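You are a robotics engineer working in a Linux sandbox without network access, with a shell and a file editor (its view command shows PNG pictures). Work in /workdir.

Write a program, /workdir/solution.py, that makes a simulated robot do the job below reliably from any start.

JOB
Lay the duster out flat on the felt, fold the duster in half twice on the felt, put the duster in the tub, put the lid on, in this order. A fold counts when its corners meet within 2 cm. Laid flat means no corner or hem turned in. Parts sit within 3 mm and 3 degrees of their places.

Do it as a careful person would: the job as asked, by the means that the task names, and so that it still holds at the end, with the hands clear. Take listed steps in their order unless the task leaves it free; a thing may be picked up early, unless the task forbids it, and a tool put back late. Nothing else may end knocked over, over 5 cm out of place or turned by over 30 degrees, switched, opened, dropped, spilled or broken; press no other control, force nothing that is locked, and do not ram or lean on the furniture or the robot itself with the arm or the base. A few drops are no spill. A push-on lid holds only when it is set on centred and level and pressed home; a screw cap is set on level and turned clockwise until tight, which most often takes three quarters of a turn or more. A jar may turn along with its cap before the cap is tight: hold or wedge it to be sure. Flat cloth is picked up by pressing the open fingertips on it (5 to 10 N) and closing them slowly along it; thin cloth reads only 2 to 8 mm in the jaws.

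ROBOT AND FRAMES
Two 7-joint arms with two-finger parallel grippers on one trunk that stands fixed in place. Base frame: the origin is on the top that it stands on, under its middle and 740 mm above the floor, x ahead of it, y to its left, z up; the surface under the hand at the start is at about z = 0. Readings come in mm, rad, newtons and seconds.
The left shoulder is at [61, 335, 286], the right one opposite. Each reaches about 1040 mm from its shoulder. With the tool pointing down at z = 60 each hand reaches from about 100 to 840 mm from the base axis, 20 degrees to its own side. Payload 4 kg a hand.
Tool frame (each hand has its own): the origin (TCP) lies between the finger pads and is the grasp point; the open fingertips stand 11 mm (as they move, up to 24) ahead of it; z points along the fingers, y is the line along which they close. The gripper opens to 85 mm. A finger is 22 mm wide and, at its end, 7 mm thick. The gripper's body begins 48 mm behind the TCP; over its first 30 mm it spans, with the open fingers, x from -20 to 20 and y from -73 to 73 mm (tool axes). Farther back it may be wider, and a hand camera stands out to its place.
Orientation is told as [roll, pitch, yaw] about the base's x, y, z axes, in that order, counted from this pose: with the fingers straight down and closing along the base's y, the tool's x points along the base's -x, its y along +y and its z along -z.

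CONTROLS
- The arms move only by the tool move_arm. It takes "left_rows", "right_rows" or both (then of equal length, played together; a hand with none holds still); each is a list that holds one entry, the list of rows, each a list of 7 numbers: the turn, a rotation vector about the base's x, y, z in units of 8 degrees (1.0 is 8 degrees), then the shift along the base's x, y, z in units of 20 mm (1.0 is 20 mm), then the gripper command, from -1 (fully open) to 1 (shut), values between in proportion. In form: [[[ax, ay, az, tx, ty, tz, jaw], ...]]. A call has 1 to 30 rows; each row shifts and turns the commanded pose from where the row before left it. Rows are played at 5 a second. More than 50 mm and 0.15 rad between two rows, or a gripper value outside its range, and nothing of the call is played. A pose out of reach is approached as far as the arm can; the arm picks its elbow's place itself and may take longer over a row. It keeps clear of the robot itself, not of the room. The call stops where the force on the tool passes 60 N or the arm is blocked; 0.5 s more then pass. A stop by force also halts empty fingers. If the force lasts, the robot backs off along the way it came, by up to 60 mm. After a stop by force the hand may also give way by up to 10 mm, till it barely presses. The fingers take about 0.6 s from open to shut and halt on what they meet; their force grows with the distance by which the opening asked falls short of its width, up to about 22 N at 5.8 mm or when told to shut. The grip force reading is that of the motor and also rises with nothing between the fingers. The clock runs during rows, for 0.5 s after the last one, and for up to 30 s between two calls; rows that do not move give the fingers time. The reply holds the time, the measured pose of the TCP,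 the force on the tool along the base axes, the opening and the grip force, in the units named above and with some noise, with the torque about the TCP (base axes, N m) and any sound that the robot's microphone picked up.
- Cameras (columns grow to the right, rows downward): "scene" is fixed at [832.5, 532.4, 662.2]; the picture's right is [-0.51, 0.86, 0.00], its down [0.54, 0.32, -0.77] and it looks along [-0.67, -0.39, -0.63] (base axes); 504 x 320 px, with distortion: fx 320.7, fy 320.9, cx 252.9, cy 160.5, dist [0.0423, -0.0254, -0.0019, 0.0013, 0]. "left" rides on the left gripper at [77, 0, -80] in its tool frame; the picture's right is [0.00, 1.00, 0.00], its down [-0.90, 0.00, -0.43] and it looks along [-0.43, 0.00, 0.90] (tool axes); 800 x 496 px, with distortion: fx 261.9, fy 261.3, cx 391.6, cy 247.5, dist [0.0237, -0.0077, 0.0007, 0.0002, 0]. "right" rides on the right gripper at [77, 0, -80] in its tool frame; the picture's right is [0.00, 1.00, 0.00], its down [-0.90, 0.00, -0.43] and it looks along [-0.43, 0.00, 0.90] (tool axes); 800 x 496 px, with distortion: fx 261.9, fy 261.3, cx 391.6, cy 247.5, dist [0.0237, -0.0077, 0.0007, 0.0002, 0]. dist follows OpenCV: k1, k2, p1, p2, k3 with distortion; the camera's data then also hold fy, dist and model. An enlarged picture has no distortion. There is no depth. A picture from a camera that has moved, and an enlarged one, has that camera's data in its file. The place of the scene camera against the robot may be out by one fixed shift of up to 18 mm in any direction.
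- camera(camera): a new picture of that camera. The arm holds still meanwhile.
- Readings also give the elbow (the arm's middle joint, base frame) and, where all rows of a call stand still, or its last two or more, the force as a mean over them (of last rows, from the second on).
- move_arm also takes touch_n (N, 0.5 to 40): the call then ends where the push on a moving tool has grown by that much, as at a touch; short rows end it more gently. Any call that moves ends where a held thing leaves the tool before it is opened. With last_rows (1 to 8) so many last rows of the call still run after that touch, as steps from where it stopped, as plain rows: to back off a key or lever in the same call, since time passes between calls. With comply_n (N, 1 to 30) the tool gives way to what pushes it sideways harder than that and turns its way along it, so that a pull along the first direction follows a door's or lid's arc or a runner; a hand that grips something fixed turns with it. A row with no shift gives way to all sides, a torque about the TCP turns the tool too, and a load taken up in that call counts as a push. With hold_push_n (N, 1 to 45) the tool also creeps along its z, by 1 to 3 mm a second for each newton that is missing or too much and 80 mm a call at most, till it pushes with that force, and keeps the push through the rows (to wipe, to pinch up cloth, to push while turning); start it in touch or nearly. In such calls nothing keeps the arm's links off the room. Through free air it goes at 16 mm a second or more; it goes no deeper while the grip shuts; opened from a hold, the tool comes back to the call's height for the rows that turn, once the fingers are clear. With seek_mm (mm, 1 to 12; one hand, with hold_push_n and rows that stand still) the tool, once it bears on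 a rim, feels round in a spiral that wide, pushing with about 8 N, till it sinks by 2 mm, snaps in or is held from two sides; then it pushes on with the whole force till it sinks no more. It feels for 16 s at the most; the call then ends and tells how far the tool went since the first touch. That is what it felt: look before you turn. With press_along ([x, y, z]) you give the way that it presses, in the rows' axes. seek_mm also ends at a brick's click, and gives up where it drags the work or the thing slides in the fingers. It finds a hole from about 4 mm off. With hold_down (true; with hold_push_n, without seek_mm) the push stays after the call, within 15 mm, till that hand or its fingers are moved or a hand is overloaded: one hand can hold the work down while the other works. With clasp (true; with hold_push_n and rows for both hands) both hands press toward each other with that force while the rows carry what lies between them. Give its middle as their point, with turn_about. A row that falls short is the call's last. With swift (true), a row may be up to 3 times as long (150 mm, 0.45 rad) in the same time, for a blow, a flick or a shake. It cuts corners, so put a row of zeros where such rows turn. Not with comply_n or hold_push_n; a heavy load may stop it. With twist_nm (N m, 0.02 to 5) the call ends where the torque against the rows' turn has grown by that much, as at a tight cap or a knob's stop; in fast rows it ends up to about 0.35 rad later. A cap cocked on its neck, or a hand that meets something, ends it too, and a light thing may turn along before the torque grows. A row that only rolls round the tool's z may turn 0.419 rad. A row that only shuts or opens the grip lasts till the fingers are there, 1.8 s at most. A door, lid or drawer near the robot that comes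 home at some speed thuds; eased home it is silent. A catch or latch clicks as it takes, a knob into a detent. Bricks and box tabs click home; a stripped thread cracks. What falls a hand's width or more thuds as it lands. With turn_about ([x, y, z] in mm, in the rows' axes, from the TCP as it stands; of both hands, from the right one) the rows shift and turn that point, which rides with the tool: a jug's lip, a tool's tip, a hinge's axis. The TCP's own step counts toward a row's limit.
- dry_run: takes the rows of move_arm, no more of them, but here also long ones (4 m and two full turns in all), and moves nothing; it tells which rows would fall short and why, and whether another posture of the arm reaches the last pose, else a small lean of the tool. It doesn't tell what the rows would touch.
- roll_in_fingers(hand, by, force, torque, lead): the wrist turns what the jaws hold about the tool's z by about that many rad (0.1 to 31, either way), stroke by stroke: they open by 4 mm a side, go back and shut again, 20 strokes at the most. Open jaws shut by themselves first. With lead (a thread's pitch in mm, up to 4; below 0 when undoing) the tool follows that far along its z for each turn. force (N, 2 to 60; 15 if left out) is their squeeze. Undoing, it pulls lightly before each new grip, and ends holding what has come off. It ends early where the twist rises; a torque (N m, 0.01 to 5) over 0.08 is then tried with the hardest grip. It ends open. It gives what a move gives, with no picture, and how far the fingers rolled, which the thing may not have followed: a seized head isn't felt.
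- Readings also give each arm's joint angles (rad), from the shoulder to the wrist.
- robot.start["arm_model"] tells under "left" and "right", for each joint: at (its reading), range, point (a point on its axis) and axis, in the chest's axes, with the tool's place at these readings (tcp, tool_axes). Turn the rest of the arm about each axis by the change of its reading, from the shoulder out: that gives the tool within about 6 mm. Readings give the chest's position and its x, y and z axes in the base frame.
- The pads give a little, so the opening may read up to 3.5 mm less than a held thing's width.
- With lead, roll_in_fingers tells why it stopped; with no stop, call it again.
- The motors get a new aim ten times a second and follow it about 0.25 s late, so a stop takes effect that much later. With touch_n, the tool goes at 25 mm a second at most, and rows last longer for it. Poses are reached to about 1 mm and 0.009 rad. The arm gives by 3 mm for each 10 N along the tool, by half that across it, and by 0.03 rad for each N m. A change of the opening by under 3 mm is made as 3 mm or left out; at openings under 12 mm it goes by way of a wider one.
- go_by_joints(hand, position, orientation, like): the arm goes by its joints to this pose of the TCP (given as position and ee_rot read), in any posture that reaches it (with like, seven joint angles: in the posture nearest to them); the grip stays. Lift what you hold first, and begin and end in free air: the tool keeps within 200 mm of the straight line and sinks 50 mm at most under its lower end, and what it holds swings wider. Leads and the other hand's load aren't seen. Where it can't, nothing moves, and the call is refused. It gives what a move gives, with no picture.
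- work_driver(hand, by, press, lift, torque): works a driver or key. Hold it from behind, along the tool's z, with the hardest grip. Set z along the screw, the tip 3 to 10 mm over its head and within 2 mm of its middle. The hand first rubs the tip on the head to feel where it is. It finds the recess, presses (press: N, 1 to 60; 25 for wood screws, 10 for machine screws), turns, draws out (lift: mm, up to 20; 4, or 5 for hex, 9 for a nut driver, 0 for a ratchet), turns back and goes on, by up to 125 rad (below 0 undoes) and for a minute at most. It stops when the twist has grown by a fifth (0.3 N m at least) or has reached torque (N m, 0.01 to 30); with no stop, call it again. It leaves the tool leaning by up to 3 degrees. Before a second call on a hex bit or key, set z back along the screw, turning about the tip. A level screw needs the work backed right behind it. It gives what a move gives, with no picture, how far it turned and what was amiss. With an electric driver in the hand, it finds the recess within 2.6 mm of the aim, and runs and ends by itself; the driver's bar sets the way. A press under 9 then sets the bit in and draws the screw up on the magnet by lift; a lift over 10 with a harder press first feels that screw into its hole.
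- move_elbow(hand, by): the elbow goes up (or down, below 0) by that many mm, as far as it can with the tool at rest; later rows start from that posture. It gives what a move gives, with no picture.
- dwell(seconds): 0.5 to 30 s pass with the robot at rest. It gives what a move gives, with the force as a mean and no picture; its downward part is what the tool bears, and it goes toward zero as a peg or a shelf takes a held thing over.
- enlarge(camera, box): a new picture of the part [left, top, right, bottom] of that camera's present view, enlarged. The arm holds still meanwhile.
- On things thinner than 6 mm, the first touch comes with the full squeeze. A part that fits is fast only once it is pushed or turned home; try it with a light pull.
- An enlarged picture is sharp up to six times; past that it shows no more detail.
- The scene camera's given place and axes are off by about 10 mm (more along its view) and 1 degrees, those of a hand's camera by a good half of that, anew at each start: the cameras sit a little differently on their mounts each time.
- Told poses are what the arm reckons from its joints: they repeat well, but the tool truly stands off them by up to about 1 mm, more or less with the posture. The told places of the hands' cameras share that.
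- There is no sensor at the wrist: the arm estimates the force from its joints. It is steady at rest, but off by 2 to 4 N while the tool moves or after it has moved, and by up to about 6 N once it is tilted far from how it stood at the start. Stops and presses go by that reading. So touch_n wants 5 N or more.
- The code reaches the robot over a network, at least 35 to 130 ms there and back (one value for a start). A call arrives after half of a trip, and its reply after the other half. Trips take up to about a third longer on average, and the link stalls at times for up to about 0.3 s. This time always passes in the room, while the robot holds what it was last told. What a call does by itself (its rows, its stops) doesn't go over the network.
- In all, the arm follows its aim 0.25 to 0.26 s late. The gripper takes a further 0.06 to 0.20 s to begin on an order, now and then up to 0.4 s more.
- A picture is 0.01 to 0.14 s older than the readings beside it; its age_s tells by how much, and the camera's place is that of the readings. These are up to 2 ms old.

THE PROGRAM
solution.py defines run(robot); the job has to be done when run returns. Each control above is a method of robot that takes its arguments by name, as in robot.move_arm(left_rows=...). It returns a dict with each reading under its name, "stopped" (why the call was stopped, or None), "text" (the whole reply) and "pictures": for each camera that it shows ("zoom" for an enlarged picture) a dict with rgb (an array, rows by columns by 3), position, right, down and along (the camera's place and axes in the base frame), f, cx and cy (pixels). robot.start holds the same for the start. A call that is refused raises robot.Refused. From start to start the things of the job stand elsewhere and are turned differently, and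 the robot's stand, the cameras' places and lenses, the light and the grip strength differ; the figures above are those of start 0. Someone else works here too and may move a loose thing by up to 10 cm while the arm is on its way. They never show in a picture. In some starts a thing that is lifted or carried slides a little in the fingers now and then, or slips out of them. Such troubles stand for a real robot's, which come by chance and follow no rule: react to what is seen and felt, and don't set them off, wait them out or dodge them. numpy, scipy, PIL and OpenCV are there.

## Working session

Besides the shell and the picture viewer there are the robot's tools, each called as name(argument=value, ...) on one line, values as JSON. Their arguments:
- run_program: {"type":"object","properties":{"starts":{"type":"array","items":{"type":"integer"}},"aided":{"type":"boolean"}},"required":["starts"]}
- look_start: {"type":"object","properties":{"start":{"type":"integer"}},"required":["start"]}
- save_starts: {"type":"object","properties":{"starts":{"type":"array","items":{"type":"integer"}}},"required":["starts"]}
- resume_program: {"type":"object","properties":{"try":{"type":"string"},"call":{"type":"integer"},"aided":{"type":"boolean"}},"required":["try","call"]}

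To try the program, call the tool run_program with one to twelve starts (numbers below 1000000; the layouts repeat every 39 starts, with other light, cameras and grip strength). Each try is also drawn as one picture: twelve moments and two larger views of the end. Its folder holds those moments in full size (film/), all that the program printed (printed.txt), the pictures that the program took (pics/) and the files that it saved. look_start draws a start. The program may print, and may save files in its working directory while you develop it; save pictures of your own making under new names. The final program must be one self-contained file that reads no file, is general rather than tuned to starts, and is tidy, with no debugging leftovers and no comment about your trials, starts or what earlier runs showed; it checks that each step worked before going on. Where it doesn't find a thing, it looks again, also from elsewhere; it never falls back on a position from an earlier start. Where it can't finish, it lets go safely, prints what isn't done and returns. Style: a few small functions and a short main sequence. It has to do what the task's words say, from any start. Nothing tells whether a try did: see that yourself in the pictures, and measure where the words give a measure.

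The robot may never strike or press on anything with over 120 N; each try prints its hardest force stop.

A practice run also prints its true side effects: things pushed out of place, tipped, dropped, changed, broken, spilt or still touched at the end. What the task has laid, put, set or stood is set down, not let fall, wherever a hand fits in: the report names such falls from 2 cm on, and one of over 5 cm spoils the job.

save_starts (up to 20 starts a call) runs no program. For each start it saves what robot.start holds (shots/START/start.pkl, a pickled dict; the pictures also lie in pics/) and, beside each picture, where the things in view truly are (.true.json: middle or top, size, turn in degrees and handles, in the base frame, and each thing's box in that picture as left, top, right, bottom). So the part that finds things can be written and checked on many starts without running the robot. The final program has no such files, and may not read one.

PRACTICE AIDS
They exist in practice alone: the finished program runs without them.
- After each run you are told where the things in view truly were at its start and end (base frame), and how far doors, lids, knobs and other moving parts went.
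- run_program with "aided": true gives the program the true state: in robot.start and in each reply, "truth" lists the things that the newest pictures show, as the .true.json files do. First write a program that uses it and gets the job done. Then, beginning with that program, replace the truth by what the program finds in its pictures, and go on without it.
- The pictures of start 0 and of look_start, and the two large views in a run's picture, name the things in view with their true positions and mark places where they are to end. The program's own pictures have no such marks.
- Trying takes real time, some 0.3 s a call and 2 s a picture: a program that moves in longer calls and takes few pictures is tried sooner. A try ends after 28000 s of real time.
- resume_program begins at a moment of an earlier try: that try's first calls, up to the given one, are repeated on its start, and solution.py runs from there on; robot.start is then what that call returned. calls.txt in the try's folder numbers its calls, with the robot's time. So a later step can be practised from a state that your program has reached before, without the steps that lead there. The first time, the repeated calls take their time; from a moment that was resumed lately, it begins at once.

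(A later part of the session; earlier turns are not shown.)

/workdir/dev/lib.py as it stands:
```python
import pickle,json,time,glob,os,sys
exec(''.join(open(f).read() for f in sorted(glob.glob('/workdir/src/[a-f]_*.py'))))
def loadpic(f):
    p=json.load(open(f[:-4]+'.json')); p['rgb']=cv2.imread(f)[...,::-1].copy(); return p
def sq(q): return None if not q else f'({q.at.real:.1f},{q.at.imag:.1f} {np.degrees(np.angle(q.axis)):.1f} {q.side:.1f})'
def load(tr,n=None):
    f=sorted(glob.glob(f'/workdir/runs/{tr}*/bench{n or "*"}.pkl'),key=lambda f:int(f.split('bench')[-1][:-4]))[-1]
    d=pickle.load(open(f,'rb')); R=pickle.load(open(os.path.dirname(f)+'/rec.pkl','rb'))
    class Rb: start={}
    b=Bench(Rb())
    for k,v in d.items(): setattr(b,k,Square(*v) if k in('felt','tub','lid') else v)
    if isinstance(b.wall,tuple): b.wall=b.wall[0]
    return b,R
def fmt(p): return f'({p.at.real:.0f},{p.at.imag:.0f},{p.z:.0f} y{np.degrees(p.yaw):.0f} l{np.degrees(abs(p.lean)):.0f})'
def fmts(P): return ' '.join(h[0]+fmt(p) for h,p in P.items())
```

```bash
cd /workdir; cat src/b_vision.py src/z_dev.py; cat dev/build.sh dev/v.sh dev/last.sh dev/lg.sh
```

```text
# ---------------------------------------------------------------- pictures

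class View:
    """A picture with its camera's geometry; `mount` corrects the camera's told place and axes."""

    def __init__(self, picture, mount=np.zeros(6)):
        self.picture, self.mount = picture, mount
        self.rgb = np.asarray(picture['rgb'], np.float32)
        self.red, self.blue, self.light = tones(self.rgb)
        self.wood = (abs(self.red) < 0.08) & (abs(self.blue) < 0.1) & (self.light > -0.35)
        self.warm = (self.red > -0.13) & (self.red < 0.15) & (self.light > -1.6)

    def frame(self, mount):
        told = np.array([self.picture[k] for k in ('right', 'down', 'along')], float)
        axes = Rotation.from_rotvec(mount[3:] / 1000).as_matrix() @ told
        return np.array(self.picture['position']) + mount[:3] @ told, axes

    def rays(self, points, z):
        place, axes = self.frame(self.mount)
        return (xyz(points, z) - place) @ axes.T

    def landing(self, rays, z, mount):
        place, axes = self.frame(mount)
        ways = rays @ axes
        hits = place + ways * ((z - place[2]) / ways[:, 2])[:, None]
        return hits[:, 0] + 1j * hits[:, 1]

    def read(self, image, points, z):
        """The image's values at these points of the level plane z; zero where they are not in view."""
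        lens, rays = self.picture, self.rays(points, z)
        x, y = (rays[..., i] / np.maximum(rays[..., 2], 1) for i in (0, 1))
        k1, k2, p1, p2 = lens.get('dist', np.zeros(5))[:4]
        r2 = x * x + y * y
        radial = 1 + k1 * r2 + k2 * r2 * r2
        u = lens['cx'] + lens['f'] * (x * radial + 2 * p1 * x * y + p2 * (r2 + 2 * x * x))
        v = lens['cy'] + lens.get('fy', lens['f']) * (y * radial + 2 * p2 * x * y + p1 * (r2 + 2 * y * y))
        u[r2 > 3.5] = -9
        return cv2.remap(np.float32(image), np.float32(u), np.float32(v), cv2.INTER_LINEAR)

    def shows(self, kind):
        """Which pixels have that thing's colour."""
        if kind.name == 'lid':
            return self.red < -0.35
        grey = (abs(self.red + 0.19) < 0.08) & (abs(self.blue - 0.36) < 0.14)
        if kind is FELT:
            return grey & (abs(self.light + 0.5) < 0.4)
        return grey & (self.light > 0) | (kind is FULL_TUB) & self.warm & (self.blue < -0.16)


def tones(rgb):
    """Log redness, blueness and lightness of each pixel, counted from those of the wooden top."""
    log = np.log(cv2.GaussianBlur(rgb, (0, 0), 0.7) + 4)
    tone = np.dstack([log[..., 0] - log[..., 1], log[..., 2] - log[..., 1], log[..., 1]])
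    sample, wood = tone[::4, ::4].reshape(-1, 3), np.array([0.19, -0.37, 5.1])
    for spread in (0.15, 0.1, 0.07):
        like = sample[(abs(sample - wood) < [spread, spread, 0.4]).all(1)]
        if len(like) > 100:
            wood = np.median(like, 0)
    return np.moveaxis(tone - wood.astype(np.float32), -1, 0)


def search(views, kind, around, radius):
    """The square of that kind that fits the views best, to some mm, or None."""
    step = 6
    points = grid(around, radius + kind.side * 0.7, step)
    votes = sum(view.read(view.shows(kind) - (1.0 * view.wood if kind is FELT else 0.5 * ~view.shows(kind)), points, kind.top)
                for view in views)
    size, box = len(points), round(kind.side / step) | 1
    middle, found = (size - 1) / 2, []
    for degrees in range(0, 90, 2):
        turned = cv2.warpAffine(votes, cv2.getRotationMatrix2D((middle, middle), degrees, 1), (size, size))
        inner, outer = (cv2.boxFilter(turned, -1, (n, n), normalize=False, borderType=cv2.BORDER_CONSTANT)
                        for n in (box, box + 8))
        _, score, _, (col, row) = cv2.minMaxLoc(2 * inner - outer)
        axis = np.exp(1j * np.radians(degrees))
        found.append((score, Square(around + axis * step * complex(col - middle, row - middle), axis, kind.side)))
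    score, square = max(found, key=lambda entry: entry[0])
    return square if score > 0.3 * box * box else None


def edge_rays(view, kind, square, span):
    """Camera rays to the colour edges near the square's sides, and the side that each belongs to."""
    offsets = np.arange(-span - 2, span + 2.1, 0.5)
    sides = np.repeat(QUARTERS, 40)
    feet = square.side * (0.5 + 1j * np.tile(np.linspace(-0.46, 0.46, 40), 4))
    points = square.at + square.axis * sides[:, None] * (feet[:, None] + offsets)
    profile = view.read(view.rgb @ np.float32(kind.edge_colour), points, kind.top)
    in_view = view.read(view.light > -1.2, points, kind.top)[:, :len(offsets) // 2 + 4].min(1) > 0.9
    slope = gaussian_filter1d(profile, 1.5, axis=1, order=1)
    rows, peak = np.arange(len(feet)), slope[:, 3:-3].argmax(1) + 3
    before, top, after = (slope[rows, peak + k] for k in (-1, 0, 1))
    shift = 0.5 * np.clip((before - after) / np.minimum(2 * (before - 2 * top + after), -1e-6), -1, 1)
    good = in_view & (top > 3)
    return view.rays(points[rows, peak] + square.axis * sides * shift, kind.top)[good], sides[good]


def refine(views, kind, square, calibrate=False):
    """Fits the square to its edges: with its apparent size, or else with the camera's mount. None if unseen."""
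    for span in (16, 7, 3):
        edges = [edge_rays(view, kind, square, span) for view in views]

        def misses(x):
            mount = x[3:] if calibrate else views[0].mount
            side = kind.side if calibrate else x[3]
            gaps = [along(view.landing(rays, kind.top, mount) - complex(*x[:2]), sides * np.exp(1j * x[2])) - side / 2
                    for view, (rays, sides) in zip(views, edges)]
            softened = np.arcsinh(np.concatenate(gaps) * 9 / span) * span / 9
            return np.r_[softened, x[3:] / 8 if calibrate else (side - kind.side) / 20]

        start = [square.at.real, square.at.imag, np.angle(square.axis), *(views[0].mount if calibrate else [square.side])]
        fit = least_squares(misses, start, x_scale='jac')
        square = Square(complex(*fit.x[:2]), np.exp(1j * fit.x[2]), kind.side if calibrate else fit.x[3])
        for view in views if calibrate else ():
            view.mount = fit.x[3:]
    return square if (abs(fit.fun) < 0.6).sum() > 50 * len(views) else None


def locate(view, kind, around, radius):
    """The square of that kind near that place, as exactly as the view shows it, or None."""
    rough = search([view], kind, around, radius)
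    return rough and (refine([view], kind, rough) or rough)


def duster_ring(views, around, radius, step, felt, tub):
    """The duster's outline on the table as points 2 mm apart, anticlockwise, or None."""
    points = grid(around, radius, step)
    limit = np.where(outside(felt, points) < -3 * step, 0.03, -0.16)
    mask = np.zeros(points.shape, bool)
    for view in views:
        mask |= (view.read(view.blue, points, 2) < limit) & (view.read(view.warm, points, 2) > 0.5)
    if tub:
        mask &= outside(tub, points) > 0
    mask = cv2.morphologyEx(np.uint8(mask), cv2.MORPH_OPEN, np.ones((2, 2) if step > 3 else (3, 3)))
    contours = cv2.findContours(mask, cv2.RETR_EXTERNAL, cv2.CHAIN_APPROX_NONE)[0]
    contour = max(contours, key=cv2.contourArea, default=None)
    if contour is None or cv2.contourArea(contour) * step ** 2 < 3000:
        return None
    ring = gaussian_filter1d(points[contour[:, 0, 1], contour[:, 0, 0]], 1, mode='wrap')
    ring = ring if area(ring) > 0 else ring[::-1]
    way = np.cumsum(abs(ring - np.roll(ring, 1)))
    return np.interp(np.arange(0, way[-1], 2), way, ring, period=way[-1])


def area(ring):
    return (np.conj(ring) * np.roll(ring, -1)).imag.sum() / 2


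def corners_of(ring):
    """The outline's jutting corners in their order; blunt is how much of the tip is missing."""
    turn = np.angle((np.roll(ring, -12) - ring) / (ring - np.roll(ring, 12)))
    corners = []
    for index in np.flatnonzero((turn > 0.5) & (turn == maximum_filter1d(turn, 19, mode='wrap'))):
        near = np.roll(ring, -index)
        before, after = near[-13:-5].mean(), near[6:14].mean()
        back, forth = unit(near[-23:-15].mean() - before), unit(near[16:24].mean() - after)
        angle = np.angle(back / forth) % (2 * np.pi)
        if 0.2 < angle < 2.7:
            inward = unit(back + forth)
            tip = min(near[np.arange(-8, 9)], key=lambda point: along(point, inward))
            corners.append(Corner(tip, inward, angle, along(tip - crossing(before, back, after, forth), inward), index))
    return corners


def sides_of(ring, corners):
    """(corner, next corner, how far the outline between them strays from straight) all round."""
    for a, b in zip(corners, corners[1:] + corners[:1]):
        if a is not b:
            points = np.roll(ring, -a.index)[:(b.index - a.index) % len(ring)]
            yield a, b, abs(along(points - a.at, 1j * unit(b.at - a.at))).max()


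def quad_of(ring):
    """Where the lines along the four sides of a roughly oblong outline meet, anticlockwise, a longest side first."""
    box = cv2.boxPoints(cv2.minAreaRect(np.float32(np.c_[ring.real, ring.imag]))) @ [1, 1j]
    ends = sorted(np.argmin(abs(ring - corner)) for corner in box)
    lines = []
    for first, last in zip(ends, ends[1:] + [ends[0] + len(ring)]):
        stretch = np.take(ring, np.linspace(first, last + 1, 40).astype(int), mode='wrap')
        lines.append((stretch[5:20].mean(), stretch[20:35].mean() - stretch[5:20].mean()))
    quad = np.array([crossing(*lines[k - 1], *lines[k]) for k in range(4)])
    return np.roll(quad, -np.argmax(abs(np.roll(quad, -1) - quad)))


def crossing(point, way, other_point, other_way):
    return point + way * along(other_point - point, 1j * other_way) / (along(way, 1j * other_way) or 1e-9)


def tip_toward(ring, way):
    """How far the outline reaches that way from its middle, and how wide it is 8 and 16 mm short of there."""
    local = (ring - ring.mean()) / way
    reach = local.real.max()
    return reach, np.ptp(local.imag[local.real > reach - 8]), np.ptp(local.imag[local.real > reach - 16])


def still_there(view, ring, near, slack):
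    """Whether the duster's outline near that place is still where the ring has it."""
    outward = -1j * unit(np.roll(ring, -3) - np.roll(ring, 3))
    points = (ring + outward * np.array([[-slack], [slack]]))[:, abs(ring - near) < 80]
    inner, outer = view.read(view.blue < -0.16, points, 2) > 0.5
    clear = view.read(view.light > -1, points, 2).min(0) > 0.9
    return ((~inner | outer) & clear).sum() <= 0.4 * clear.sum() + 2


# ---- dev tail
import time, pickle, sys, traceback
T0=time.time(); REC=[]
def log(*a,out=False):
    t=f"[{time.time()-T0:.0f}] "+' '.join(str(x).replace("np.float64","").replace("np.complex128","") for x in a)
    open('log.txt','a').write(t+'\n')
    if out: print(t)
def fmt(p): return f'({p.at.real:.0f},{p.at.imag:.0f},{p.z:.0f} y{np.degrees(p.yaw):.0f} l{np.degrees(abs(p.lean)):.0f})'
def fmts(P): return ' '.join(h[0]+fmt(p) for h,p in P.items())
class Spy:
    def __init__(s,r): SPY[:]=[s]; s.r=r; s.start=r.start; s.Refused=r.Refused; s.truth={}; s.n=0; s.t=0
    def __getattr__(s,name):
        f=getattr(s.r,name)
        def g(**k):
            s.n+=1
            if s.t>LIMIT: raise SystemError('time limit')
            try: r=f(**k)
            except s.Refused as e: log(s.n,'REFUSED',name,e); raise
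            if r.get("t",s.t)-s.t>14: log(s.n,"LONG",name,round(r["t"]-s.t,1))
            s.last=r
            s.t=r.get("t",s.t)
            if name in('camera','enlarge'): s.truth.update({t['name']:t for t in r.get('truth',[])})
            if name=='dry_run':
                for key in r:
                    if 'fall short' in key: log(s.n,'dry',key[:5],r[key].split("(",1)[-1][:60])
            elif r.get('stopped'): log(s.n,'touch' if 'as much as' in r['stopped'] else 'STOP',r['stopped'][11:30 if 'as much as' in r['stopped'] else 100])
            if name=='move_elbow': log(s.n,'elbow',k['hand'],r[k['hand']+'_elbow'])
            return r
        return g
def sq(q): return None if not q else f'({q.at.real:.1f},{q.at.imag:.1f} {np.degrees(np.angle(q.axis)):.1f} {q.side:.1f})'
def save(): pickle.dump(REC,open('rec.pkl','wb'))
_bm=best_move
def best_move(bench,moves):
    t=time.time(); r=_bm(bench,moves); d=[c for c,m in moves if m is r[0]][0]
    log(f'  move doubt {d:.1f}',fmts(r[1]),'->',fmts(r[2][-1]),f'{time.time()-t:.1f}s'); REC[-1]['grips']=[g.at for g in r[0].grips]; save(); return r
_st=stretch
def stretch(bench,sure):
    a=bench.arms; s0=abs(a.pose('left').at-a.pose('right').at); _st(bench,sure); r=abs(a.pose("left").at-a.pose("right").at); log(f"  stretch {int(sure)} {s0:.0f}->{r:.0f}",a.state['left_opening'],a.state['right_opening']); return r
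_pi=pinch
def pinch(bench,*a,**k):
    r=_pi(bench,*a,**k); A=bench.arms; log('  pinched n',bench.robot.n,[(h[0],A.state[h+'_opening'],round(A.pose(h).z,1),A.state[h+'_contact_force'][2]) for h in HANDS if A.jaws[h]==0]); return r
_ld=Bench.look_down
def look_down(s,*a,**k): s.lastview=_ld(s,*a,**k); return s.lastview
Bench.look_down=look_down
_ol=Bench.outline
def outline(b):
    ring=_ol(b); spy=b.robot
    d=spy.truth.get('duster',{}); cs=corners_of(ring); v=b.lastview
    P=grid(ring.mean(),260,1.0,b.felt.axis)[::-1]
    REC.append(dict(ring=ring,truth=d,img=v.read(v.rgb,P,2).astype(np.uint8),P0=P[0,0],ax=b.felt.axis,n=spy.n)); save()
    pickle.dump({k:v for k,v in vars(b).items() if k in('wall','mounts','duster','last_held','middle')} | {k:tuple(getattr(b,k)) for k in ('felt','tub','lid')},open(f'bench{spy.n}.pkl','wb'))
    log(f'#{len(REC)} n{spy.n} t{spy.t:.0f} area {area(ring)/297**2:.3f} open',d.get('lies_open'),[(round(np.degrees(c.angle)),round(c.blunt)) for c in cs] if len(cs)<6 else len(cs))
    return ring
Bench.outline=outline
_run=run
def run(robot):
    spy=Spy(robot); b=Bench(spy)
    try: test(spy,b) if 'test' in globals() else _run(spy)
    except Exception as e:
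        log('EXC',repr(e),[(f.name,f.lineno) for f in traceback.extract_tb(e.__traceback__)][1:],out=True)
    log('end t',spy.t,'calls',spy.n,[round(area(r['ring'])/297**2,2) for r in REC],out=True)

def wrap(name,show):
    f=globals()[name]
    def g(*a,**k):
        t=time.time(); r=f(*a,**k); log(' ',name,show(r,*a),f'{time.time()-t:.0f}s'); return r
    globals()[name]=g
wrap('best_fold',lambda r,*a:fmts(r[0])+' -> '+fmts(fold_path(*r)[-1]))
wrap('lid_plan',lambda r,*a:r[0]+fmt(r[1])+f' turn {r[2]:.2f}')
wrap('fold_spots',lambda r,*a:f'{len(r)} best {r[0][0]:.1f}' if r else 'none')
def corners4(b):
    d=b.robot.truth.get('duster')
    if d: C=np.array(d['own_corners']); return [round(np.linalg.norm(C[i]-C[j])) for i,j in ((0,1),(1,2),(2,3),(3,0),(0,2),(1,3))]
_if=is_folded
def is_folded(b,ring,way,width):
    r=_if(b,ring,way,width); quad=facing(ring,way); local=(ring-quad[:2].mean())/(1j*unit(quad[1]-quad[0]))
    REC[-1].setdefault('checks',[]).append((way,width,r)); save()
    log(f'  folded? {width:.0f} {int(r)} n{b.robot.n} len {local.real.max():.0f} wid {np.ptp(local.imag):.0f} way {np.degrees(np.angle(way)):.0f}',corners4(b),out=abs(area(ring)/HALF/width-1)<0.4); return r
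_tr=take_ridge
def take_ridge(b,P):
    r=_tr(b,P); b.robot.camera(camera='scene'); log('  ridge',[b.arms.state[h+'_opening'] for h in P],corners4(b)); return r
_sd=set_down
def set_down(b): log('HITCH',b.robot.n,sys.exc_info()[1],out=True); _sd(b)

wrap('locate',lambda r,v,k,at,*a:f'{k.name} {k.top:.0f} {sq(r)} off {abs(r.at-at) if r else -1:.1f}')
wrap('sized_up',lambda r,*a:f'{sq(r[0])} top {r[1]:.1f}')
wrap('lower_lid',lambda r,b,h,*a:f'{r} {fmt(b.arms.pose(h))} F{b.arms.state[h+"_contact_force"]} n{b.robot.n}')
_ln=lies_neatly
def lies_neatly(b,ring):
    r=_ln(b,ring); sd=cv2.minAreaRect(np.float32(np.c_[ring.real,ring.imag]))[1]
    log(f'  neat? {int(r)} n{b.robot.n} {sd[0]:.0f}x{sd[1]:.0f} fill {area(ring)/np.prod(sd):.2f} out {outside(b.tub,ring).max():.0f}',corners4(b),out=True); return r
_hi=Hitch.__init__
def hi(s,m):
    _hi(s,m); log('hitch:',m,[f.name for f in traceback.extract_stack()[-5:-1]],SPY[0].n if SPY else '',*([SPY[0].last['text'].replace('\n',' | ')[:900]] if 'get there' in m else []))
Hitch.__init__=hi
SPY=[]

LIMIT=800
_lt=lay_in_tub
def lay_in_tub(b,held,*a):
    b.robot.camera(camera='scene'); h,=held; log('  stow pinch',h,b.arms.state[h+'_opening'],corners4(b),fmts(held),out=True); _lt(b,held,*a)
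_lo=locate
def locate(v,k,*a):
    r=_lo(v,k,*a)
    if k is FULL_TUB: S=SPY[0]; log('  at rim',S.last['left_opening'],S.last['right_opening'],corners4(type('B',(),dict(robot=S))),out=True)
    return r
_sm=smooth
def smooth(b,ring): log('  smooth n',b.robot.n); _sm(b,ring)
#!/bin/bash
cd /workdir/src; cat a_head.py b_vision.py c_motion.py d_bench.py $(ls e_*.py f_*.py 2>/dev/null) z_dev.py $1 > /workdir/solution.py; python -c "exec(open('/workdir/solution.py').read())"
#!/bin/bash
# v.sh TRY N harness 'params'
cd /workdir; (cat dev/$3; echo "$4") > /tmp/x.py; dev/res.sh $1 $2 /tmp/x.py; rm -f view/m.png
#!/bin/bash
# last.sh pattern cols width : montage of the newest run
cd /workdir; python dev/mont.py $(ls -d runs/* | tail -1) "$1" $2 $3 2>/dev/null
#!/bin/bash
# lg.sh RUN starts...
r=$1; shift; for s in "$@"; do echo == $s; grep -a -E '#|pinched|stretch|HITCH|STOP|FOLD|EXC' /workdir/runs/${r}_start$s/log.txt | cut -d' ' -f2- | tr -d "()'" | sed 's/ open .*//; s/ area//; s/ t[0-9]* / /; s/pinched n//; s/, [0-9.-]*, [0-9.-]*\([],]\)/\1/g; s/the //g; s/force on tool passed its limit at//; s/readings are.*//; s/stretch/st/; s/did not get there.*//' | tr '\n' ' ' | sed 's/#/\n#/g' | tr -s ' '| cut -c1-190; done
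```

```bash
cd /workdir; cat src/f_tub.py; ls; ls dev; ls tries 2>/dev/null | tail -30
```

```text
# ---------------------------------------------------------------- the tub

TUB_LAY = ((-130, 155), (-115, 125), (-60, 100), (-15, 72), (15, 52), (30, 30), (32, 16))  # (ahead of its middle, height)s
TUB_LEANS = [complex(pitch, roll) for roll in (0, 0.15, -0.15, 0.3, -0.3) for pitch in (0.2, 0.4, 0)]
ROUGH_LEANS = [0.3, 0.2 + 0.25j, 0.2 - 0.25j]
BITE, BITE_WIDTH, FOUR_LAYERS = 52, 60, 4


def tub_path(held, ahead, tub, way, lean):
    """Lifts the folded duster by its crease and draws it over the tub's rim and down inside, that way."""
    (hand, pose), top = *held.items(), TUB_LAY[0][1]
    lay = [Pose(tub.at + way * s, z, pose.yaw + np.angle(way / ahead), way * lean) for s, z in TUB_LAY]
    rise = [between(pose, lay[0], share)._replace(z=z) for share, z in ((0, top / 2), (0.15, top), (0.6, top))]
    return [{hand: stop} for stop in rise + lay]


def stowing_plan(bench, grip, leans):
    """(cost, pinching pose, way, lean) for the easiest way to take the duster to the tub by this grip."""
    best = 2 * OUT, None, 0, 0
    for hand, side in product(HANDS, (1j, -1j)):
        yaw = wound(hand, grip.at, np.angle(grip.inward * side))
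        pinch_cost, pose = bench.stance(hand, Pose(grip.at, 0, yaw, 0j), SIDE_LEAN * np.exp(1j * yaw))
        for way, lean in product(bench.tub.axis * QUARTERS, leans):
            cost = pinch_cost + 30 * abs(pose.lean) ** 2 + 25 * lean.imag ** 2 + 3 * (lean.real - 0.25) ** 2
            cost += abs(np.angle(-way / grip.inward)) / 2 + abs(bench.tub.at - 130 * way - grip.at) / 300
            if cost < best[0]:
                path = tub_path({hand: pose}, -grip.inward, bench.tub, way, lean)
                cost += max(bench.strain(hand, path[k][hand]) for k in (2, 3, -1))
                best = min(best, (cost, {hand: pose}, way, lean), key=cost_of)
    return best


def stow(bench, ring, to_crease):
    """Sweeps all layers at the crease into the fingers, and lays the duster in the tub."""
    arms, quad = bench.arms, facing(ring, to_crease)
    ahead = -1j * unit(quad[1] - quad[0])
    bench.tub = bench.measure(TUB, bench.tub)
    _, poses, way, lean = stowing_plan(bench, Grip(quad[:2].mean() - ahead * (BITE - BITE_WIDTH / 2), -ahead), TUB_LEANS)
    if not poses:
        raise Hitch('no hand reaches both the duster and the tub')
    (hand, pose), = touching(poses).items()
    tipped = {hand: pose._replace(lean=pose.lean - 0.05 * ahead)}  # the outer finger is to stay on the felt
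    hover(bench, tipped, [BITE_WIDTH], tub_path(poses, ahead, bench.tub, way, lean), ring)
    pinch(bench, tipped, 10, [-ahead * (BITE_WIDTH / 2 - 2)], pauses=(35, 18))
    if arms.state[hand + '_opening'] < FOUR_LAYERS:
        wipe_off(bench, 30)
        raise Hitch('the pinch missed some layers')
    lay_in_tub(bench, as_reached(bench, {hand: pose}), ahead, way, lean)


def lay_in_tub(bench, held, ahead, way, lean):
    """Draws the duster over the rim, looks whether the tub still stands there, and lowers it inside."""
    arms, (hand,) = bench.arms, held
    for _ in range(4):
        path = tub_path(held, ahead, bench.tub, way, lean)
        arms.follow(path[:4], 25)
        arms.follow(path[4:7], 18)
        seen = locate(bench.picture(hand), FULL_TUB, bench.tub.at, 130)
        if not seen or abs(seen.at - bench.tub.at) < 9:
            break
        held, ahead, bench.tub = arms.poses(held), way, seen
        way = max(seen.axis * QUARTERS, key=lambda quarter: along(quarter, ahead))
    if arms.feel(path[7:], 5, 12) and arms.pose(hand).z > 25:
        raise Hitch('the hand met the tub')
    arms.set_jaws([hand], 30)
    arms.follow([raised(arms.poses(held), 70)], 20)


def tub_contents(bench):
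    """The outline of the duster if most of it lies in the tub, else None."""
    bench.tub = bench.measure(FULL_TUB, bench.tub)
    ring = duster_ring([bench.view], bench.tub.at, 200, 1.2, bench.felt, None)
    return ring if ring is not None and outside(bench.tub, ring.mean()) < 0 else None


def lies_neatly(bench, ring):
    """Whether the duster lies within the tub's walls, still folded to a square."""
    sides = cv2.minAreaRect(np.float32(np.c_[ring.real, ring.imag]))[1]
    return outside(bench.tub, ring).max() < 0 and HALF - 16 < min(sides) and max(sides) < HALF + 22 and area(ring) > 0.86 * np.prod(sides)


def fetch_out(bench, ring):
    """Lifts the duster out of the tub and lays it on the felt."""
    middle = bench.tub.at + (ring.mean() - bench.tub.at) * min(1, 25 / abs(ring.mean() - bench.tub.at))
    moves = [(0, Move([Grip(middle, way)], ahead, bench.drape)) for way in bench.tub.axis * QUARTERS[:2] for ahead in QUARTERS]
    move, poses, path = best_move(bench, moves)
    hover(bench, raised(poses, 14), [BITE_WIDTH], path)
    pinch(bench, raised(poses, 14), 8)
    bench.arms.follow(hang(bench, list(poses), move.ahead, move.lay)[1], 25)
    wipe_off(bench, CORNER_WIDTH)


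def fold_and_stow(bench):
    """Takes each step only when the pictures show that the one before it worked; else it begins anew."""
    creases, stowed = [], False
    while bench.has_time():
        try:
            ring = tub_contents(bench) if stowed else None
            if ring is not None:
                if len(creases) == 2 and lies_neatly(bench, ring):
                    return
                creases = []
                fetch_out(bench, ring)
            ring, stowed = bench.outline(), False
            if len(creases) == 2 and is_folded(bench, ring, creases[1], HALF):
                stowed = True
                stow(bench, ring, creases[1])
            elif creases and is_folded(bench, ring, creases[0], DUSTER_SIDE):
                creases = [creases[0], fold_again(bench, ring, creases[0])]
            else:
                creases = []
                creases = [fold_once(bench, flatten(bench, ring))]
        except Hitch:
            set_down(bench)
    raise Hitch('it does not come to lie folded in the tub')


# ---------------------------------------------------------------- the lid

KNOB = 28
ASKEW_LID = LID._replace(top=33)


def sized_up(view, kind, seen):
    """The true place of a lid that was looked for at the kind's height, and its true height, from its apparent size."""
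    x, y, z = view.frame(view.mount)[0]
    scale = kind.side / seen.side
    return Square(complex(x, y) + (seen.at - complex(x, y)) * scale, seen.axis, kind.side), z - (z - kind.top) * scale


def find_lid(bench):
    """The lid and the height of its top: on the table, on the tub, or roughly where it leans on something."""
    for attempt in range(6):
        view = bench.look_down(bench.lid.at, 270, bench.lid.axis)
        rough = search([view], ASKEW_LID, bench.lid.at, 130)
        if rough and abs(rough.at - bench.lid.at) < 35:
            seen = refine([view], ASKEW_LID, rough)
            if seen or attempt > 1:
                return sized_up(view, ASKEW_LID, seen) if seen else (rough, ASKEW_LID.top)
        bench.lid = rough or search(bench.all_views(), ASKEW_LID, bench.felt.at, 550) or bench.tub
    raise Hitch('the lid is not to be seen')


def moved_with(pose, lid, goal, about=0):
    """The hand's pose that puts the lid square on the goal's place, by a turn of about that much."""
    turn = about + np.angle((goal.axis / lid.axis / np.exp(1j * about)) ** 4) / 4
    return Pose(goal.at + (pose.at - lid.at) * np.exp(1j * turn), pose.z, pose.yaw + turn, pose.lean * np.exp(1j * turn))


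def lid_plan(bench, lid, top, goal):
    """The hand, its pose at the knob just over the lid's plate, and its turn for taking the lid to the goal."""
    found = []
    for hand, heading, lean, quarter in product(HANDS, np.arange(12) * np.pi / 6, SIDE_LEAN, QUARTERS):
        turn = np.angle(goal.axis * quarter / lid.axis)
        if abs(turn) < 2:
            knob = Pose(lid.at, top + 14 + 11 * abs(lean), wound(hand, lid.at, heading), lean * np.exp(1j * heading))
            take = backed_off(knob, -12)
            put = moved_with(take, lid, goal, turn)
            strain = max(bench.strain(hand, pose._replace(z=110)) for pose in (take, between(take, put, 0.5), put))
            found.append((strain + 12 * lean ** 2 + abs(turn) / 2, hand, take, turn))
    return min(found, key=cost_of)[1:]


def grip_knob(bench, hand, take, lid, top):
    """Lowers the open fingers round the knob while the lid is seen to stay, and shuts them."""
    arms = bench.arms
    arms.jaws[hand] = 66
    bench.go({hand: backed_off(take, 55)})
    for back in (30, 0):
        seen = locate(bench.picture(hand), LID._replace(top=top), lid.at, 130)
        if not seen or abs(seen.at - lid.at) > (15 if top == ASKEW_LID.top else 5):
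            raise Hitch('the lid has been moved')
        arms.feel([{hand: backed_off(take, back)}], 5, 9)
    arms.set_jaws([hand], KNOB + 6)
    arms.set_jaws([hand], 0)
    if abs(arms.state[hand + '_opening'] - KNOB) > 5:
        raise Hitch('the knob was missed')


def lower_lid(bench, hand, goal, top, turn=0):
    """Carries the gripped lid over the goal, squares it by sight, and presses it down; tells if it came to that height."""
    arms, pose = bench.arms, bench.arms.pose(hand)
    clear = pose._replace(z=max(pose.z + 10, 82))
    arms.follow([{hand: clear}, {hand: moved_with(clear, bench.lid, goal, turn)}], 20)
    pose, view = arms.pose(hand), bench.picture(hand)
    kind = LID._replace(top=pose.z - 3)
    bench.lid, height = sized_up(view, kind, locate(view, kind, pose.at, 30) or goal._replace(side=LID.side))
    home = moved_with(pose, bench.lid, goal)._replace(z=pose.z - height + top)
    arms.follow([{hand: home._replace(z=home.z + 14)}], 15)
    arms.feel([{hand: home._replace(z=home.z - 9)}], 3, 15)
    bench.lid = goal
    if 3.5 < arms.pose(hand).z - home.z < 10 and top > LID.top:
        arms.play({hand: [[0] * 6 + [1]] * 2}, hold_push_n=15, seek_mm=5, press_along=[0, 0, -1])
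    return arms.pose(hand).z - home.z < 3.5


def let_go(bench):
    """Sets down what is held, opens the fingers and draws low hands back."""
    arms = bench.arms
    for hand in HANDS:
        if arms.holds(hand) and arms.state[hand + '_contact_force'][2] < 8:
            arms.feel([{hand: arms.pose(hand)._replace(z=6)}], 5, 9)
        if arms.jaws[hand] < 60:
            arms.set_jaws([hand], 60)
        if arms.pose(hand).z < 100:
            arms.play(arms.rows([{hand: backed_off(arms.pose(hand), 50)}], 25, 0.14))


def put_lid_on(bench):
    """Seats the lid on the tub; where it does not go home it is laid on the felt, and tub and lid are measured anew."""
    aside, seated = Square(bench.middle, bench.felt.axis, LID.side), False
    for _ in range(10):
        try:
            lid, top = find_lid(bench)
            bench.lid = lid
            if seated and abs(top - SEATED_LID.top) < 5 and abs(lid.at - bench.tub.at) < 15:
                return
            seated, goal = False, aside
            if top < 20:
                goal = bench.tub = bench.measure(FULL_TUB, bench.tub)
            hand, take, turn = lid_plan(bench, lid, top, goal)
            grip_knob(bench, hand, take, lid, top)
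            seated = goal is not aside and lower_lid(bench, hand, goal, SEATED_LID.top, turn)
            if not seated:
                lower_lid(bench, hand, aside, LID.top, turn if goal is aside else 0)
        except Hitch:
            pass
        let_go(bench)
    raise Hitch('it does not go home')


def run(robot):
    bench = Bench(robot)
    for step, undone in ((survey, 'nothing is done'), (fold_and_stow, 'the duster is not put away and the lid is not on'),
                         (put_lid_on, 'the lid is not on')):
        try:
            step(bench)
        except (Hitch, robot.Refused) as hitch:
            print(f'Unfinished, {undone}: {hitch}.')
            return let_go(bench)
    print('The duster lies folded in the tub and the lid is on.')
dev
pics
runs
shots
solution.py
src
start0
view
__pycache__
build.sh
col.py
common.py
crn.py
crn2.py
e1.py
e10.py
e11.py
e12.py
e13.py
e14.py
e15.py
e16.py
e16f.py
e17.py
e17f.py
e18.py
e19.py
e2.py
e20.py
e20f.py
e3.py
e4.py
e5.py
e6.py
e7.py
e8.py
e9.py
h11.py
k.py
last.sh
lg.sh
lib.py
mast.py
mock.py
mont.py
r1.py
r2.py
r3.py
rec.py
rect.py
res.sh
resume.py
sheet.py
t1.py
t2.py
t3.py
t3_.py
t4.py
t4_.py
t5_.py
tk.py
v.sh
x.py
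x1.py
x2.py
x3.py
x4.py
x5.py
x6.py
x7.py
y1.py
y2.py
y3.py
y4.py
y5.py
```

```bash
cd /workdir; cat dev/rec.py; cat dev/tk.py; python - <<'E'
import pickle
R=pickle.load(open('runs/080_start6/rec.pkl','rb'))
print(R[0]['truth']); print(R[-1]['truth'])
E
bash dev/lg.sh 080 0 3 5 6 7 10
```

```text
# rec.py RUN starts [first last] : montage of recorded looks
exec(open('/workdir/dev/lib.py').read())
run=sys.argv[1]; W=int(os.environ.get('W',250)); cols=int(os.environ.get('C',8)); ims=[]
for s in sys.argv[2].split(','):
    s,_,sel=s.partition(':')
    R=pickle.load(open(glob.glob(f'/workdir/runs/{run}_*start{s}*/rec.pkl')[0] if s else glob.glob(f'/workdir/runs/{run}*/rec.pkl')[0],'rb')); idx=list(range(len(R)))
    if sel: a,_,b=sel.partition('-'); idx=idx[int(a)-1:int(b or a)]
    for i in idx:
        r=R[i]; im=np.ascontiguousarray(r['img'][...,::-1]); n=im.shape[0]
        im=np.clip((im.astype(float)-30)*1.35,0,255).astype(np.uint8)
        px=lambda p:(int(round(((p-r['P0'])/r['ax']).real)),int(round(-((p-r['P0'])/r['ax']).imag)))
        for k,c in enumerate(r['truth'].get('own_corners',[])): cv2.circle(im,px(complex(*c[:2])),7,(0,0,255),2)
        for g in r.get('grips',[]): cv2.drawMarker(im,px(g),(255,0,0),cv2.MARKER_CROSS,22,3)
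        m=r['ring'].mean(); x,y=px(m); h=int(os.environ.get('H',235)); im=cv2.copyMakeBorder(im,400,400,400,400,0)[y+400-h:y+400+h,x+400-h:x+400+h]
        im=cv2.resize(im,(W,W),interpolation=cv2.INTER_AREA); cv2.putText(im,f"{s}#{i+1} {area(r['ring'])/297**2:.2f} {r.get('tag','')}",(3,13),0,0.45,(255,255,255),1); ims.append(im)
    while len(ims)%cols and not os.environ.get('PACK'): ims.append(np.zeros((W,W,3),np.uint8))
while len(ims)%cols: ims.append(np.zeros((W,W,3),np.uint8))
cv2.imwrite('/workdir/view/m.png',np.vstack([np.hstack(ims[i:i+cols]) for i in range(0,len(ims),cols)]))
exec(open('/workdir/dev/lib.py').read())
for f in sorted(sum([glob.glob(f'/workdir/runs/{r}*/rec.pkl') for r in sys.argv[1].split(',')],[])):
    R=pickle.load(open(f,'rb')); rows=['']*4; top=''
    if not any(area(r['ring'])>0.8*297**2 for r in R): continue
    for r in R:
        if not r['truth'].get('own_corners'): continue
        C=np.array(r['truth']['own_corners']); Z=C@[1,1j,0]; a=area(r['ring'])/297**2; top+=f'{a*100:4.0f} '
        q=quad_of(r['ring']) if a>0.8 else None
        for k in range(4):
            g=min([abs(x-Z[k]) for x in r.get('grips',[])],default=999)
            t=f'{min(abs(q-Z[k])):.0f}' if q is not None else '.'
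            if q is not None and C[k,2]>7: t='^'+t
            rows[k]+=f'{t:>4}'+('*' if g<45 else ' ')
    print(f.split('/')[3]); print('  '+top)
    for k in range(4): print(k,rows[k])
{'name': 'duster', 'centre': [-54.0, -112.0, 15.0], 'corners': [[36.0, -164.0, 2.0], [51.0, -86.0, 13.0], [-105.0, -29.0, 2.0], [-181.0, -126.0, 3.0]], 'top_z': 65.0, 'own_corners': [[45.0, -84.0, 1.0], [36.0, -164.0, 2.0], [-136.0, -92.0, 1.0], [-100.0, -30.0, 1.0]], 'lies_open': 0.27}
{'name': 'duster', 'centre': [298.0, -19.0, 6.0], 'corners': [[433.0, -3.0, 2.0], [363.0, 135.0, 8.0], [155.0, -76.0, 10.0], [213.0, -148.0, 2.0]], 'top_z': 23.0, 'own_corners': [[370.0, 125.0, 1.0], [384.0, 26.0, 1.0], [155.0, -76.0, 10.0], [191.0, -30.0, 1.0]], 'lies_open': 0.49}
== 0

#1 n28 0.255 36 [l, 5.4] 
#2 n46 0.334 52 [l, 7.8] 
#3 n62 0.364 68 [l, 4.6] 
#4 n78 0.389 84 [l, 5.9, r, 7.0] st 0 184->204 3.1 1.7 
#5 n98 0.855 103 [r, 6.1] 
#6 n112 0.296 117 [r, 4.7] 
#7 n126 0.297 131 [l, 6.0] 
#8 n140 0.376 147 [r, 4.0] 
#9 n156 0.284 161 [l, 5.0] 
#10 n170 0.332 175 [r, 5.5] 
#11 n184 0.382 189 [r, 5.5] 192 STOP row 5 right hand: held thing left tool; commanded pose is now measured HITCH 192 duster slipped out of fingers 
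#12 n222 0.054 HITCH 229 pinch took nothing 
#13 n236 0.054 HITCH 243 pinch took nothing 
#14 n250 0.054 HITCH 257 pinch took nothing 
#15 n276 0.054 HITCH 283 pinch took nothing 
#16 n290 0.054 HITCH 297 pinch took nothing HITCH 328 duster is not to be seen HITCH 355 duster is not to be seen 
#17 n373 0.055 HITCH 380 pinch took nothing 
#18 n396 0.054 HITCH 403 pinch took nothing 
#19 n410 0.053 HITCH 417 pinch took nothing 
#20 n424 0.054 HITCH 431 pinch took nothing 
#21 n438 0.054 HITCH 445 pinch took nothing 
#22 n452 0.053 HITCH 459 pinch took nothing EXC SystemErrortime limit [run, 1361, fold_and_stow, 1236, flatten, 958, set_down, 1450, set_down, 811, set_jaws, 428, play, 402, g, 1383] 
== 3

#1 n23 0.241 29 [l, 5.9] 
#2 n41 0.361 46 [l, 5.8, r, 7.0] st 0 132->204 1.6 2.0 
#3 n60 0.657 65 [l, 6.2, r, 6.5] st 0 196->205 2.0 0.8 73 STOP row 21 right hand: held thing left tool; commanded pose is now measured HITCH 73 duster slipped out of fingers 
#4 n81 0.919 88 [l, 4.4, r, 7.5] st 1 215->227 7.2 1.6 
#5 n100 0.919 107 [l, 6.0, r, 7.1] st 0 210->220 2.0 2.0 
#6 n121 0.942 HITCH 130 pinch took nothing 
#7 n138 0.958 145 [l, 5.0, r, 5.2] st 0 215->222 1.6 2.0 
#8 n159 0.962 166 [l, 3.9, r, 6.3] HITCH 168 duster slipped out of fingers 
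#9 n181 0.316 186 [l, 6.0] 
#10 n195 0.356 200 [l, 5.7] 
#11 n209 0.599 214 [l, 4.7, r, 6.5] st 0 198->207 2.4 2.4 
#12 n228 0.819 233 [l, 3.7, r, 6.3] st 0 190->204 2.4 1.6 
#13 n247 0.921 253 [l, 5.9] HITCH 255 duster slipped out of fingers 
#14 n261 0.913 268 [l, 6.8, r, 6.3] st 0 198->220 1.2 2.0 HITCH 276 duster slipped out of fingers 
#15 n284 0.912 291 [l, 6.7, r, 5.1] st 1 230->234 1.6 2.0 
#16 n303 0.921 310 [l, 6.0, r, 6.3] st 0 209->220 2.0 1.6 
#17 n324 0.919 331 [l, 6.6, r, 7.6] st 0 193->222 0.4 2.4 
#18 n348 0.578 353 [l, 4.8, r, 6.4] st 0 191->210 2.0 2.4 
#19 n367 0.736 372 [l, 6.2, r, 5.0] st 0 177->194 2.0 1.6 
#20 n386 0.919 392 [l, 6.3] 
#21 n401 0.338 406 [l, 5.6] 
#22 n415 0.252 420 [l, 4.4] 
#23 n432 0.280 437 [l, 6.7] EXC SystemErrortime limit [run, 1361, fold_and_stow, 1236, flatten, 956, spread, 912, follow, 409, play, 402, g, 1383] 
== 5

#1 n22 0.249 HITCH 27 no clear way for right and left arm 
#2 n33 0.238 38 [l, 6.3] 
#3 n47 0.306 53 [r, 5.4] 
#4 n62 0.397 68 [l, 6.7] 
#5 n77 0.427 82 [r, 5.3] 
#6 n91 0.415 96 [r, 6.5] 
#7 n105 0.416 110 [l, 7.9, r, 6.7] st 0 160->184 2.5 1.5 
#8 n124 0.772 129 [l, 6.5, r, 6.0] st 0 236->240 2.5 1.5 
#9 n143 0.931 150 [l, 8.5, r, 6.6] st 1 214->227 2.1 2.1 
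#10 n162 0.911 169 [l, 4.9, r, 4.9] st 1 225->235 2.1 1.5 
#11 n181 0.859 186 [l, 5.5, r, 5.6] st 0 231->245 0.4 2.1 
#12 n200 0.823 205 [l, 5.8, r, 5.9] st 0 225->249 2.1 0.4 
#13 n219 0.926 227 [l, 5.8, r, 5.9] st 1 225->234 2.1 2.1 
#14 n239 0.886 244 [l, 4.9, r, 5.4] HITCH 246 duster slipped out of fingers 
#15 n259 0.385 264 [r, 6.6] 
#16 n273 0.423 278 [l, 6.7, r, 5.2] st 0 238->263 2.5 1.5 
#17 n292 0.536 297 [r, 7.0] 
#18 n306 0.405 311 [r, 5.6] HITCH 313 duster slipped out of fingers 
#19 n319 0.397 324 [r, 7.0] 
#20 n333 0.381 338 [r, 5.3] 
#21 n347 0.354 352 [l, 4.6] 
#22 n361 0.424 366 [r, 5.8] 
#23 n375 0.430 EXC SystemErrortime limit [run, 1361, fold_and_stow, 1236, flatten, 956, spread, 907, pinch, 1408, pinch, 770, feel, 424, play, 402, g, 1383] 
== 6

#1 n31 0.233 HITCH 36 no clear way for right and left arm 
#2 n42 0.242 49 [l, 5.9] 
#3 n61 0.332 67 [r, 5.1] 
#4 n76 0.265 81 [r, 5.5] 
#5 n90 0.329 95 [l, 5.7, r, 5.8] st 0 206->251 2.9 1.6 
#6 n112 0.420 117 [r, 5.7] 
#7 n129 0.353 134 [l, 6.5, r, 6.1] st 0 190->218 3.2 2.3 
#8 n148 0.431 153 [r, 4.8] 
#9 n162 0.433 167 [l, 5.8, r, 7.1] st 0 192->202 2.3 2.9 
#10 n181 0.929 189 [l, 4.8, r, 4.6] st 1 226->233 1.6 2.0 
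#11 n201 0.952 208 [l, 5.9, r, 7.2] st 1 230->234 2.3 1.6 
#12 n220 0.961 227 [l, 7.4, r, 5.3] st 1 220->230 2.0 2.3 
#13 n239 0.933 247 [l, 6.9, r, 8.2] st 1 230->233 2.9 2.3 
#14 n259 0.945 267 [l, 5.5, r, 6.4] st 0 209->231 2.0 2.0 
#15 n281 0.928 289 [l, 3.4, r, 5.7] st 1 229->233 2.9 2.0 
#16 n301 0.962 307 [l, 5.4] 
#17 n316 0.346 321 [r, 5.2] 
#18 n330 0.437 335 [r, 6.8] 
#19 n344 0.419 349 [r, 6.9] 
#20 n358 0.270 363 [l, 5.9] 
#21 n372 0.369 377 [l, 4.8, r, 4.9] st 0 200->230 2.3 3.2 
#22 n395 0.489 EXC SystemErrortime limit [run, 1361, fold_and_stow, 1236, flatten, 956, spread, 907, pinch, 1408, pinch, 772, rub, 439, play, 402, g, 1383] 
== 7

#1 n23 0.244 30 [l, 5.8] 
#2 n43 0.318 48 [l, 5.1, r, 6.9] st 0 194->279 3.2 1.6 
#3 n63 0.518 68 [l, 5.1] 
#4 n77 0.326 82 [l, 5.2] 
#5 n91 0.360 HITCH 98 pinch took nothing 
#6 n105 0.363 110 [l, 6.4] 
#7 n119 0.388 124 [l, 7.6] 
#8 n133 0.366 138 [l, 4.8] 
#9 n147 0.391 152 [l, 5.4] 
#10 n161 0.357 166 [l, 5.9] 
#11 n175 0.424 180 [l, 6.6] 
#12 n189 0.341 194 [l, 6.7] 
#13 n203 0.309 208 [l, 6.9] 
#14 n217 0.440 222 [l, 5.0] 
#15 n231 0.425 236 [l, 6.6] 
#16 n245 0.459 250 [l, 6.9] 
#17 n259 0.507 HITCH 266 pinch took nothing 
#18 n273 0.505 278 [l, 5.1] 
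#19 n287 0.327 HITCH 294 pinch took nothing 
#20 n301 0.333 306 [l, 6.1] 
#21 n315 0.351 320 [l, 5.3, r, 6.3] st 0 259->288 1.9 2.9 
#22 n337 0.639 342 [l, 5.7] 
#23 n351 0.472 356 [l, 7.0] 
#24 n365 0.353 370 [l, 6.6] EXC SystemErrortime limit [run, 1361, fold_and_stow, 1236, flatten, 956, spread, 913, wipe_off, 794, rub, 439, play, 402, g, 1383] 
== 10

#1 n23 0.239 30 [l, 5.0] 
#2 n42 0.313 47 [l, 6.9, r, 5.6] st 0 186->208 2.4 1.9 
#3 n64 0.502 69 [l, 6.5, r, 5.7] st 0 183->231 2.4 1.9 
#4 n83 0.943 HITCH 100 duster has been moved 
#5 n108 0.952 HITCH 126 duster has been moved 
#6 n134 0.950 HITCH 151 duster has been moved 
#7 n159 0.951 
#8 n205 0.975 212 [l, 6.7, r, 8.3] 
#9 n220 0.489 229 [l, 8.5] HITCH 233 ridge was missed 
#10 n241 0.451 HITCH 244 duster has been moved 
#11 n252 0.451 260 [l, 7.1] 
#12 n274 0.251 285 [r, 9.1] HITCH 287 pinch missed some layers 
#13 n297 0.234 308 [r, 8.9] HITCH 310 pinch missed some layers 
#14 n320 0.234 326 [l, 5.9] 
#15 n335 0.676 340 [l, 6.0, r, 5.6] st 0 225->261 1.9 1.6 
#16 n355 0.841 361 [l, 4.7, r, 6.0] st 0 211->223 1.9 1.9 
#17 n375 0.949 382 [l, 4.7, r, 5.5] st 0 210->223 1.9 1.9 
#18 n396 0.966 HITCH 423 duster has been moved EXC SystemErrortime limit [run, 1361, fold_and_stow, 1236, flatten, 946, outline, 1414, outline, 633, look_down, 1410, look_down, 616, view_fro
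```

```bash
cd /workdir; W=200 C=10 python dev/rec.py 080 0,3,5,6,7,10; ls view
```

```text
a.png
m.png
sheet0.png
sheet20.png
```

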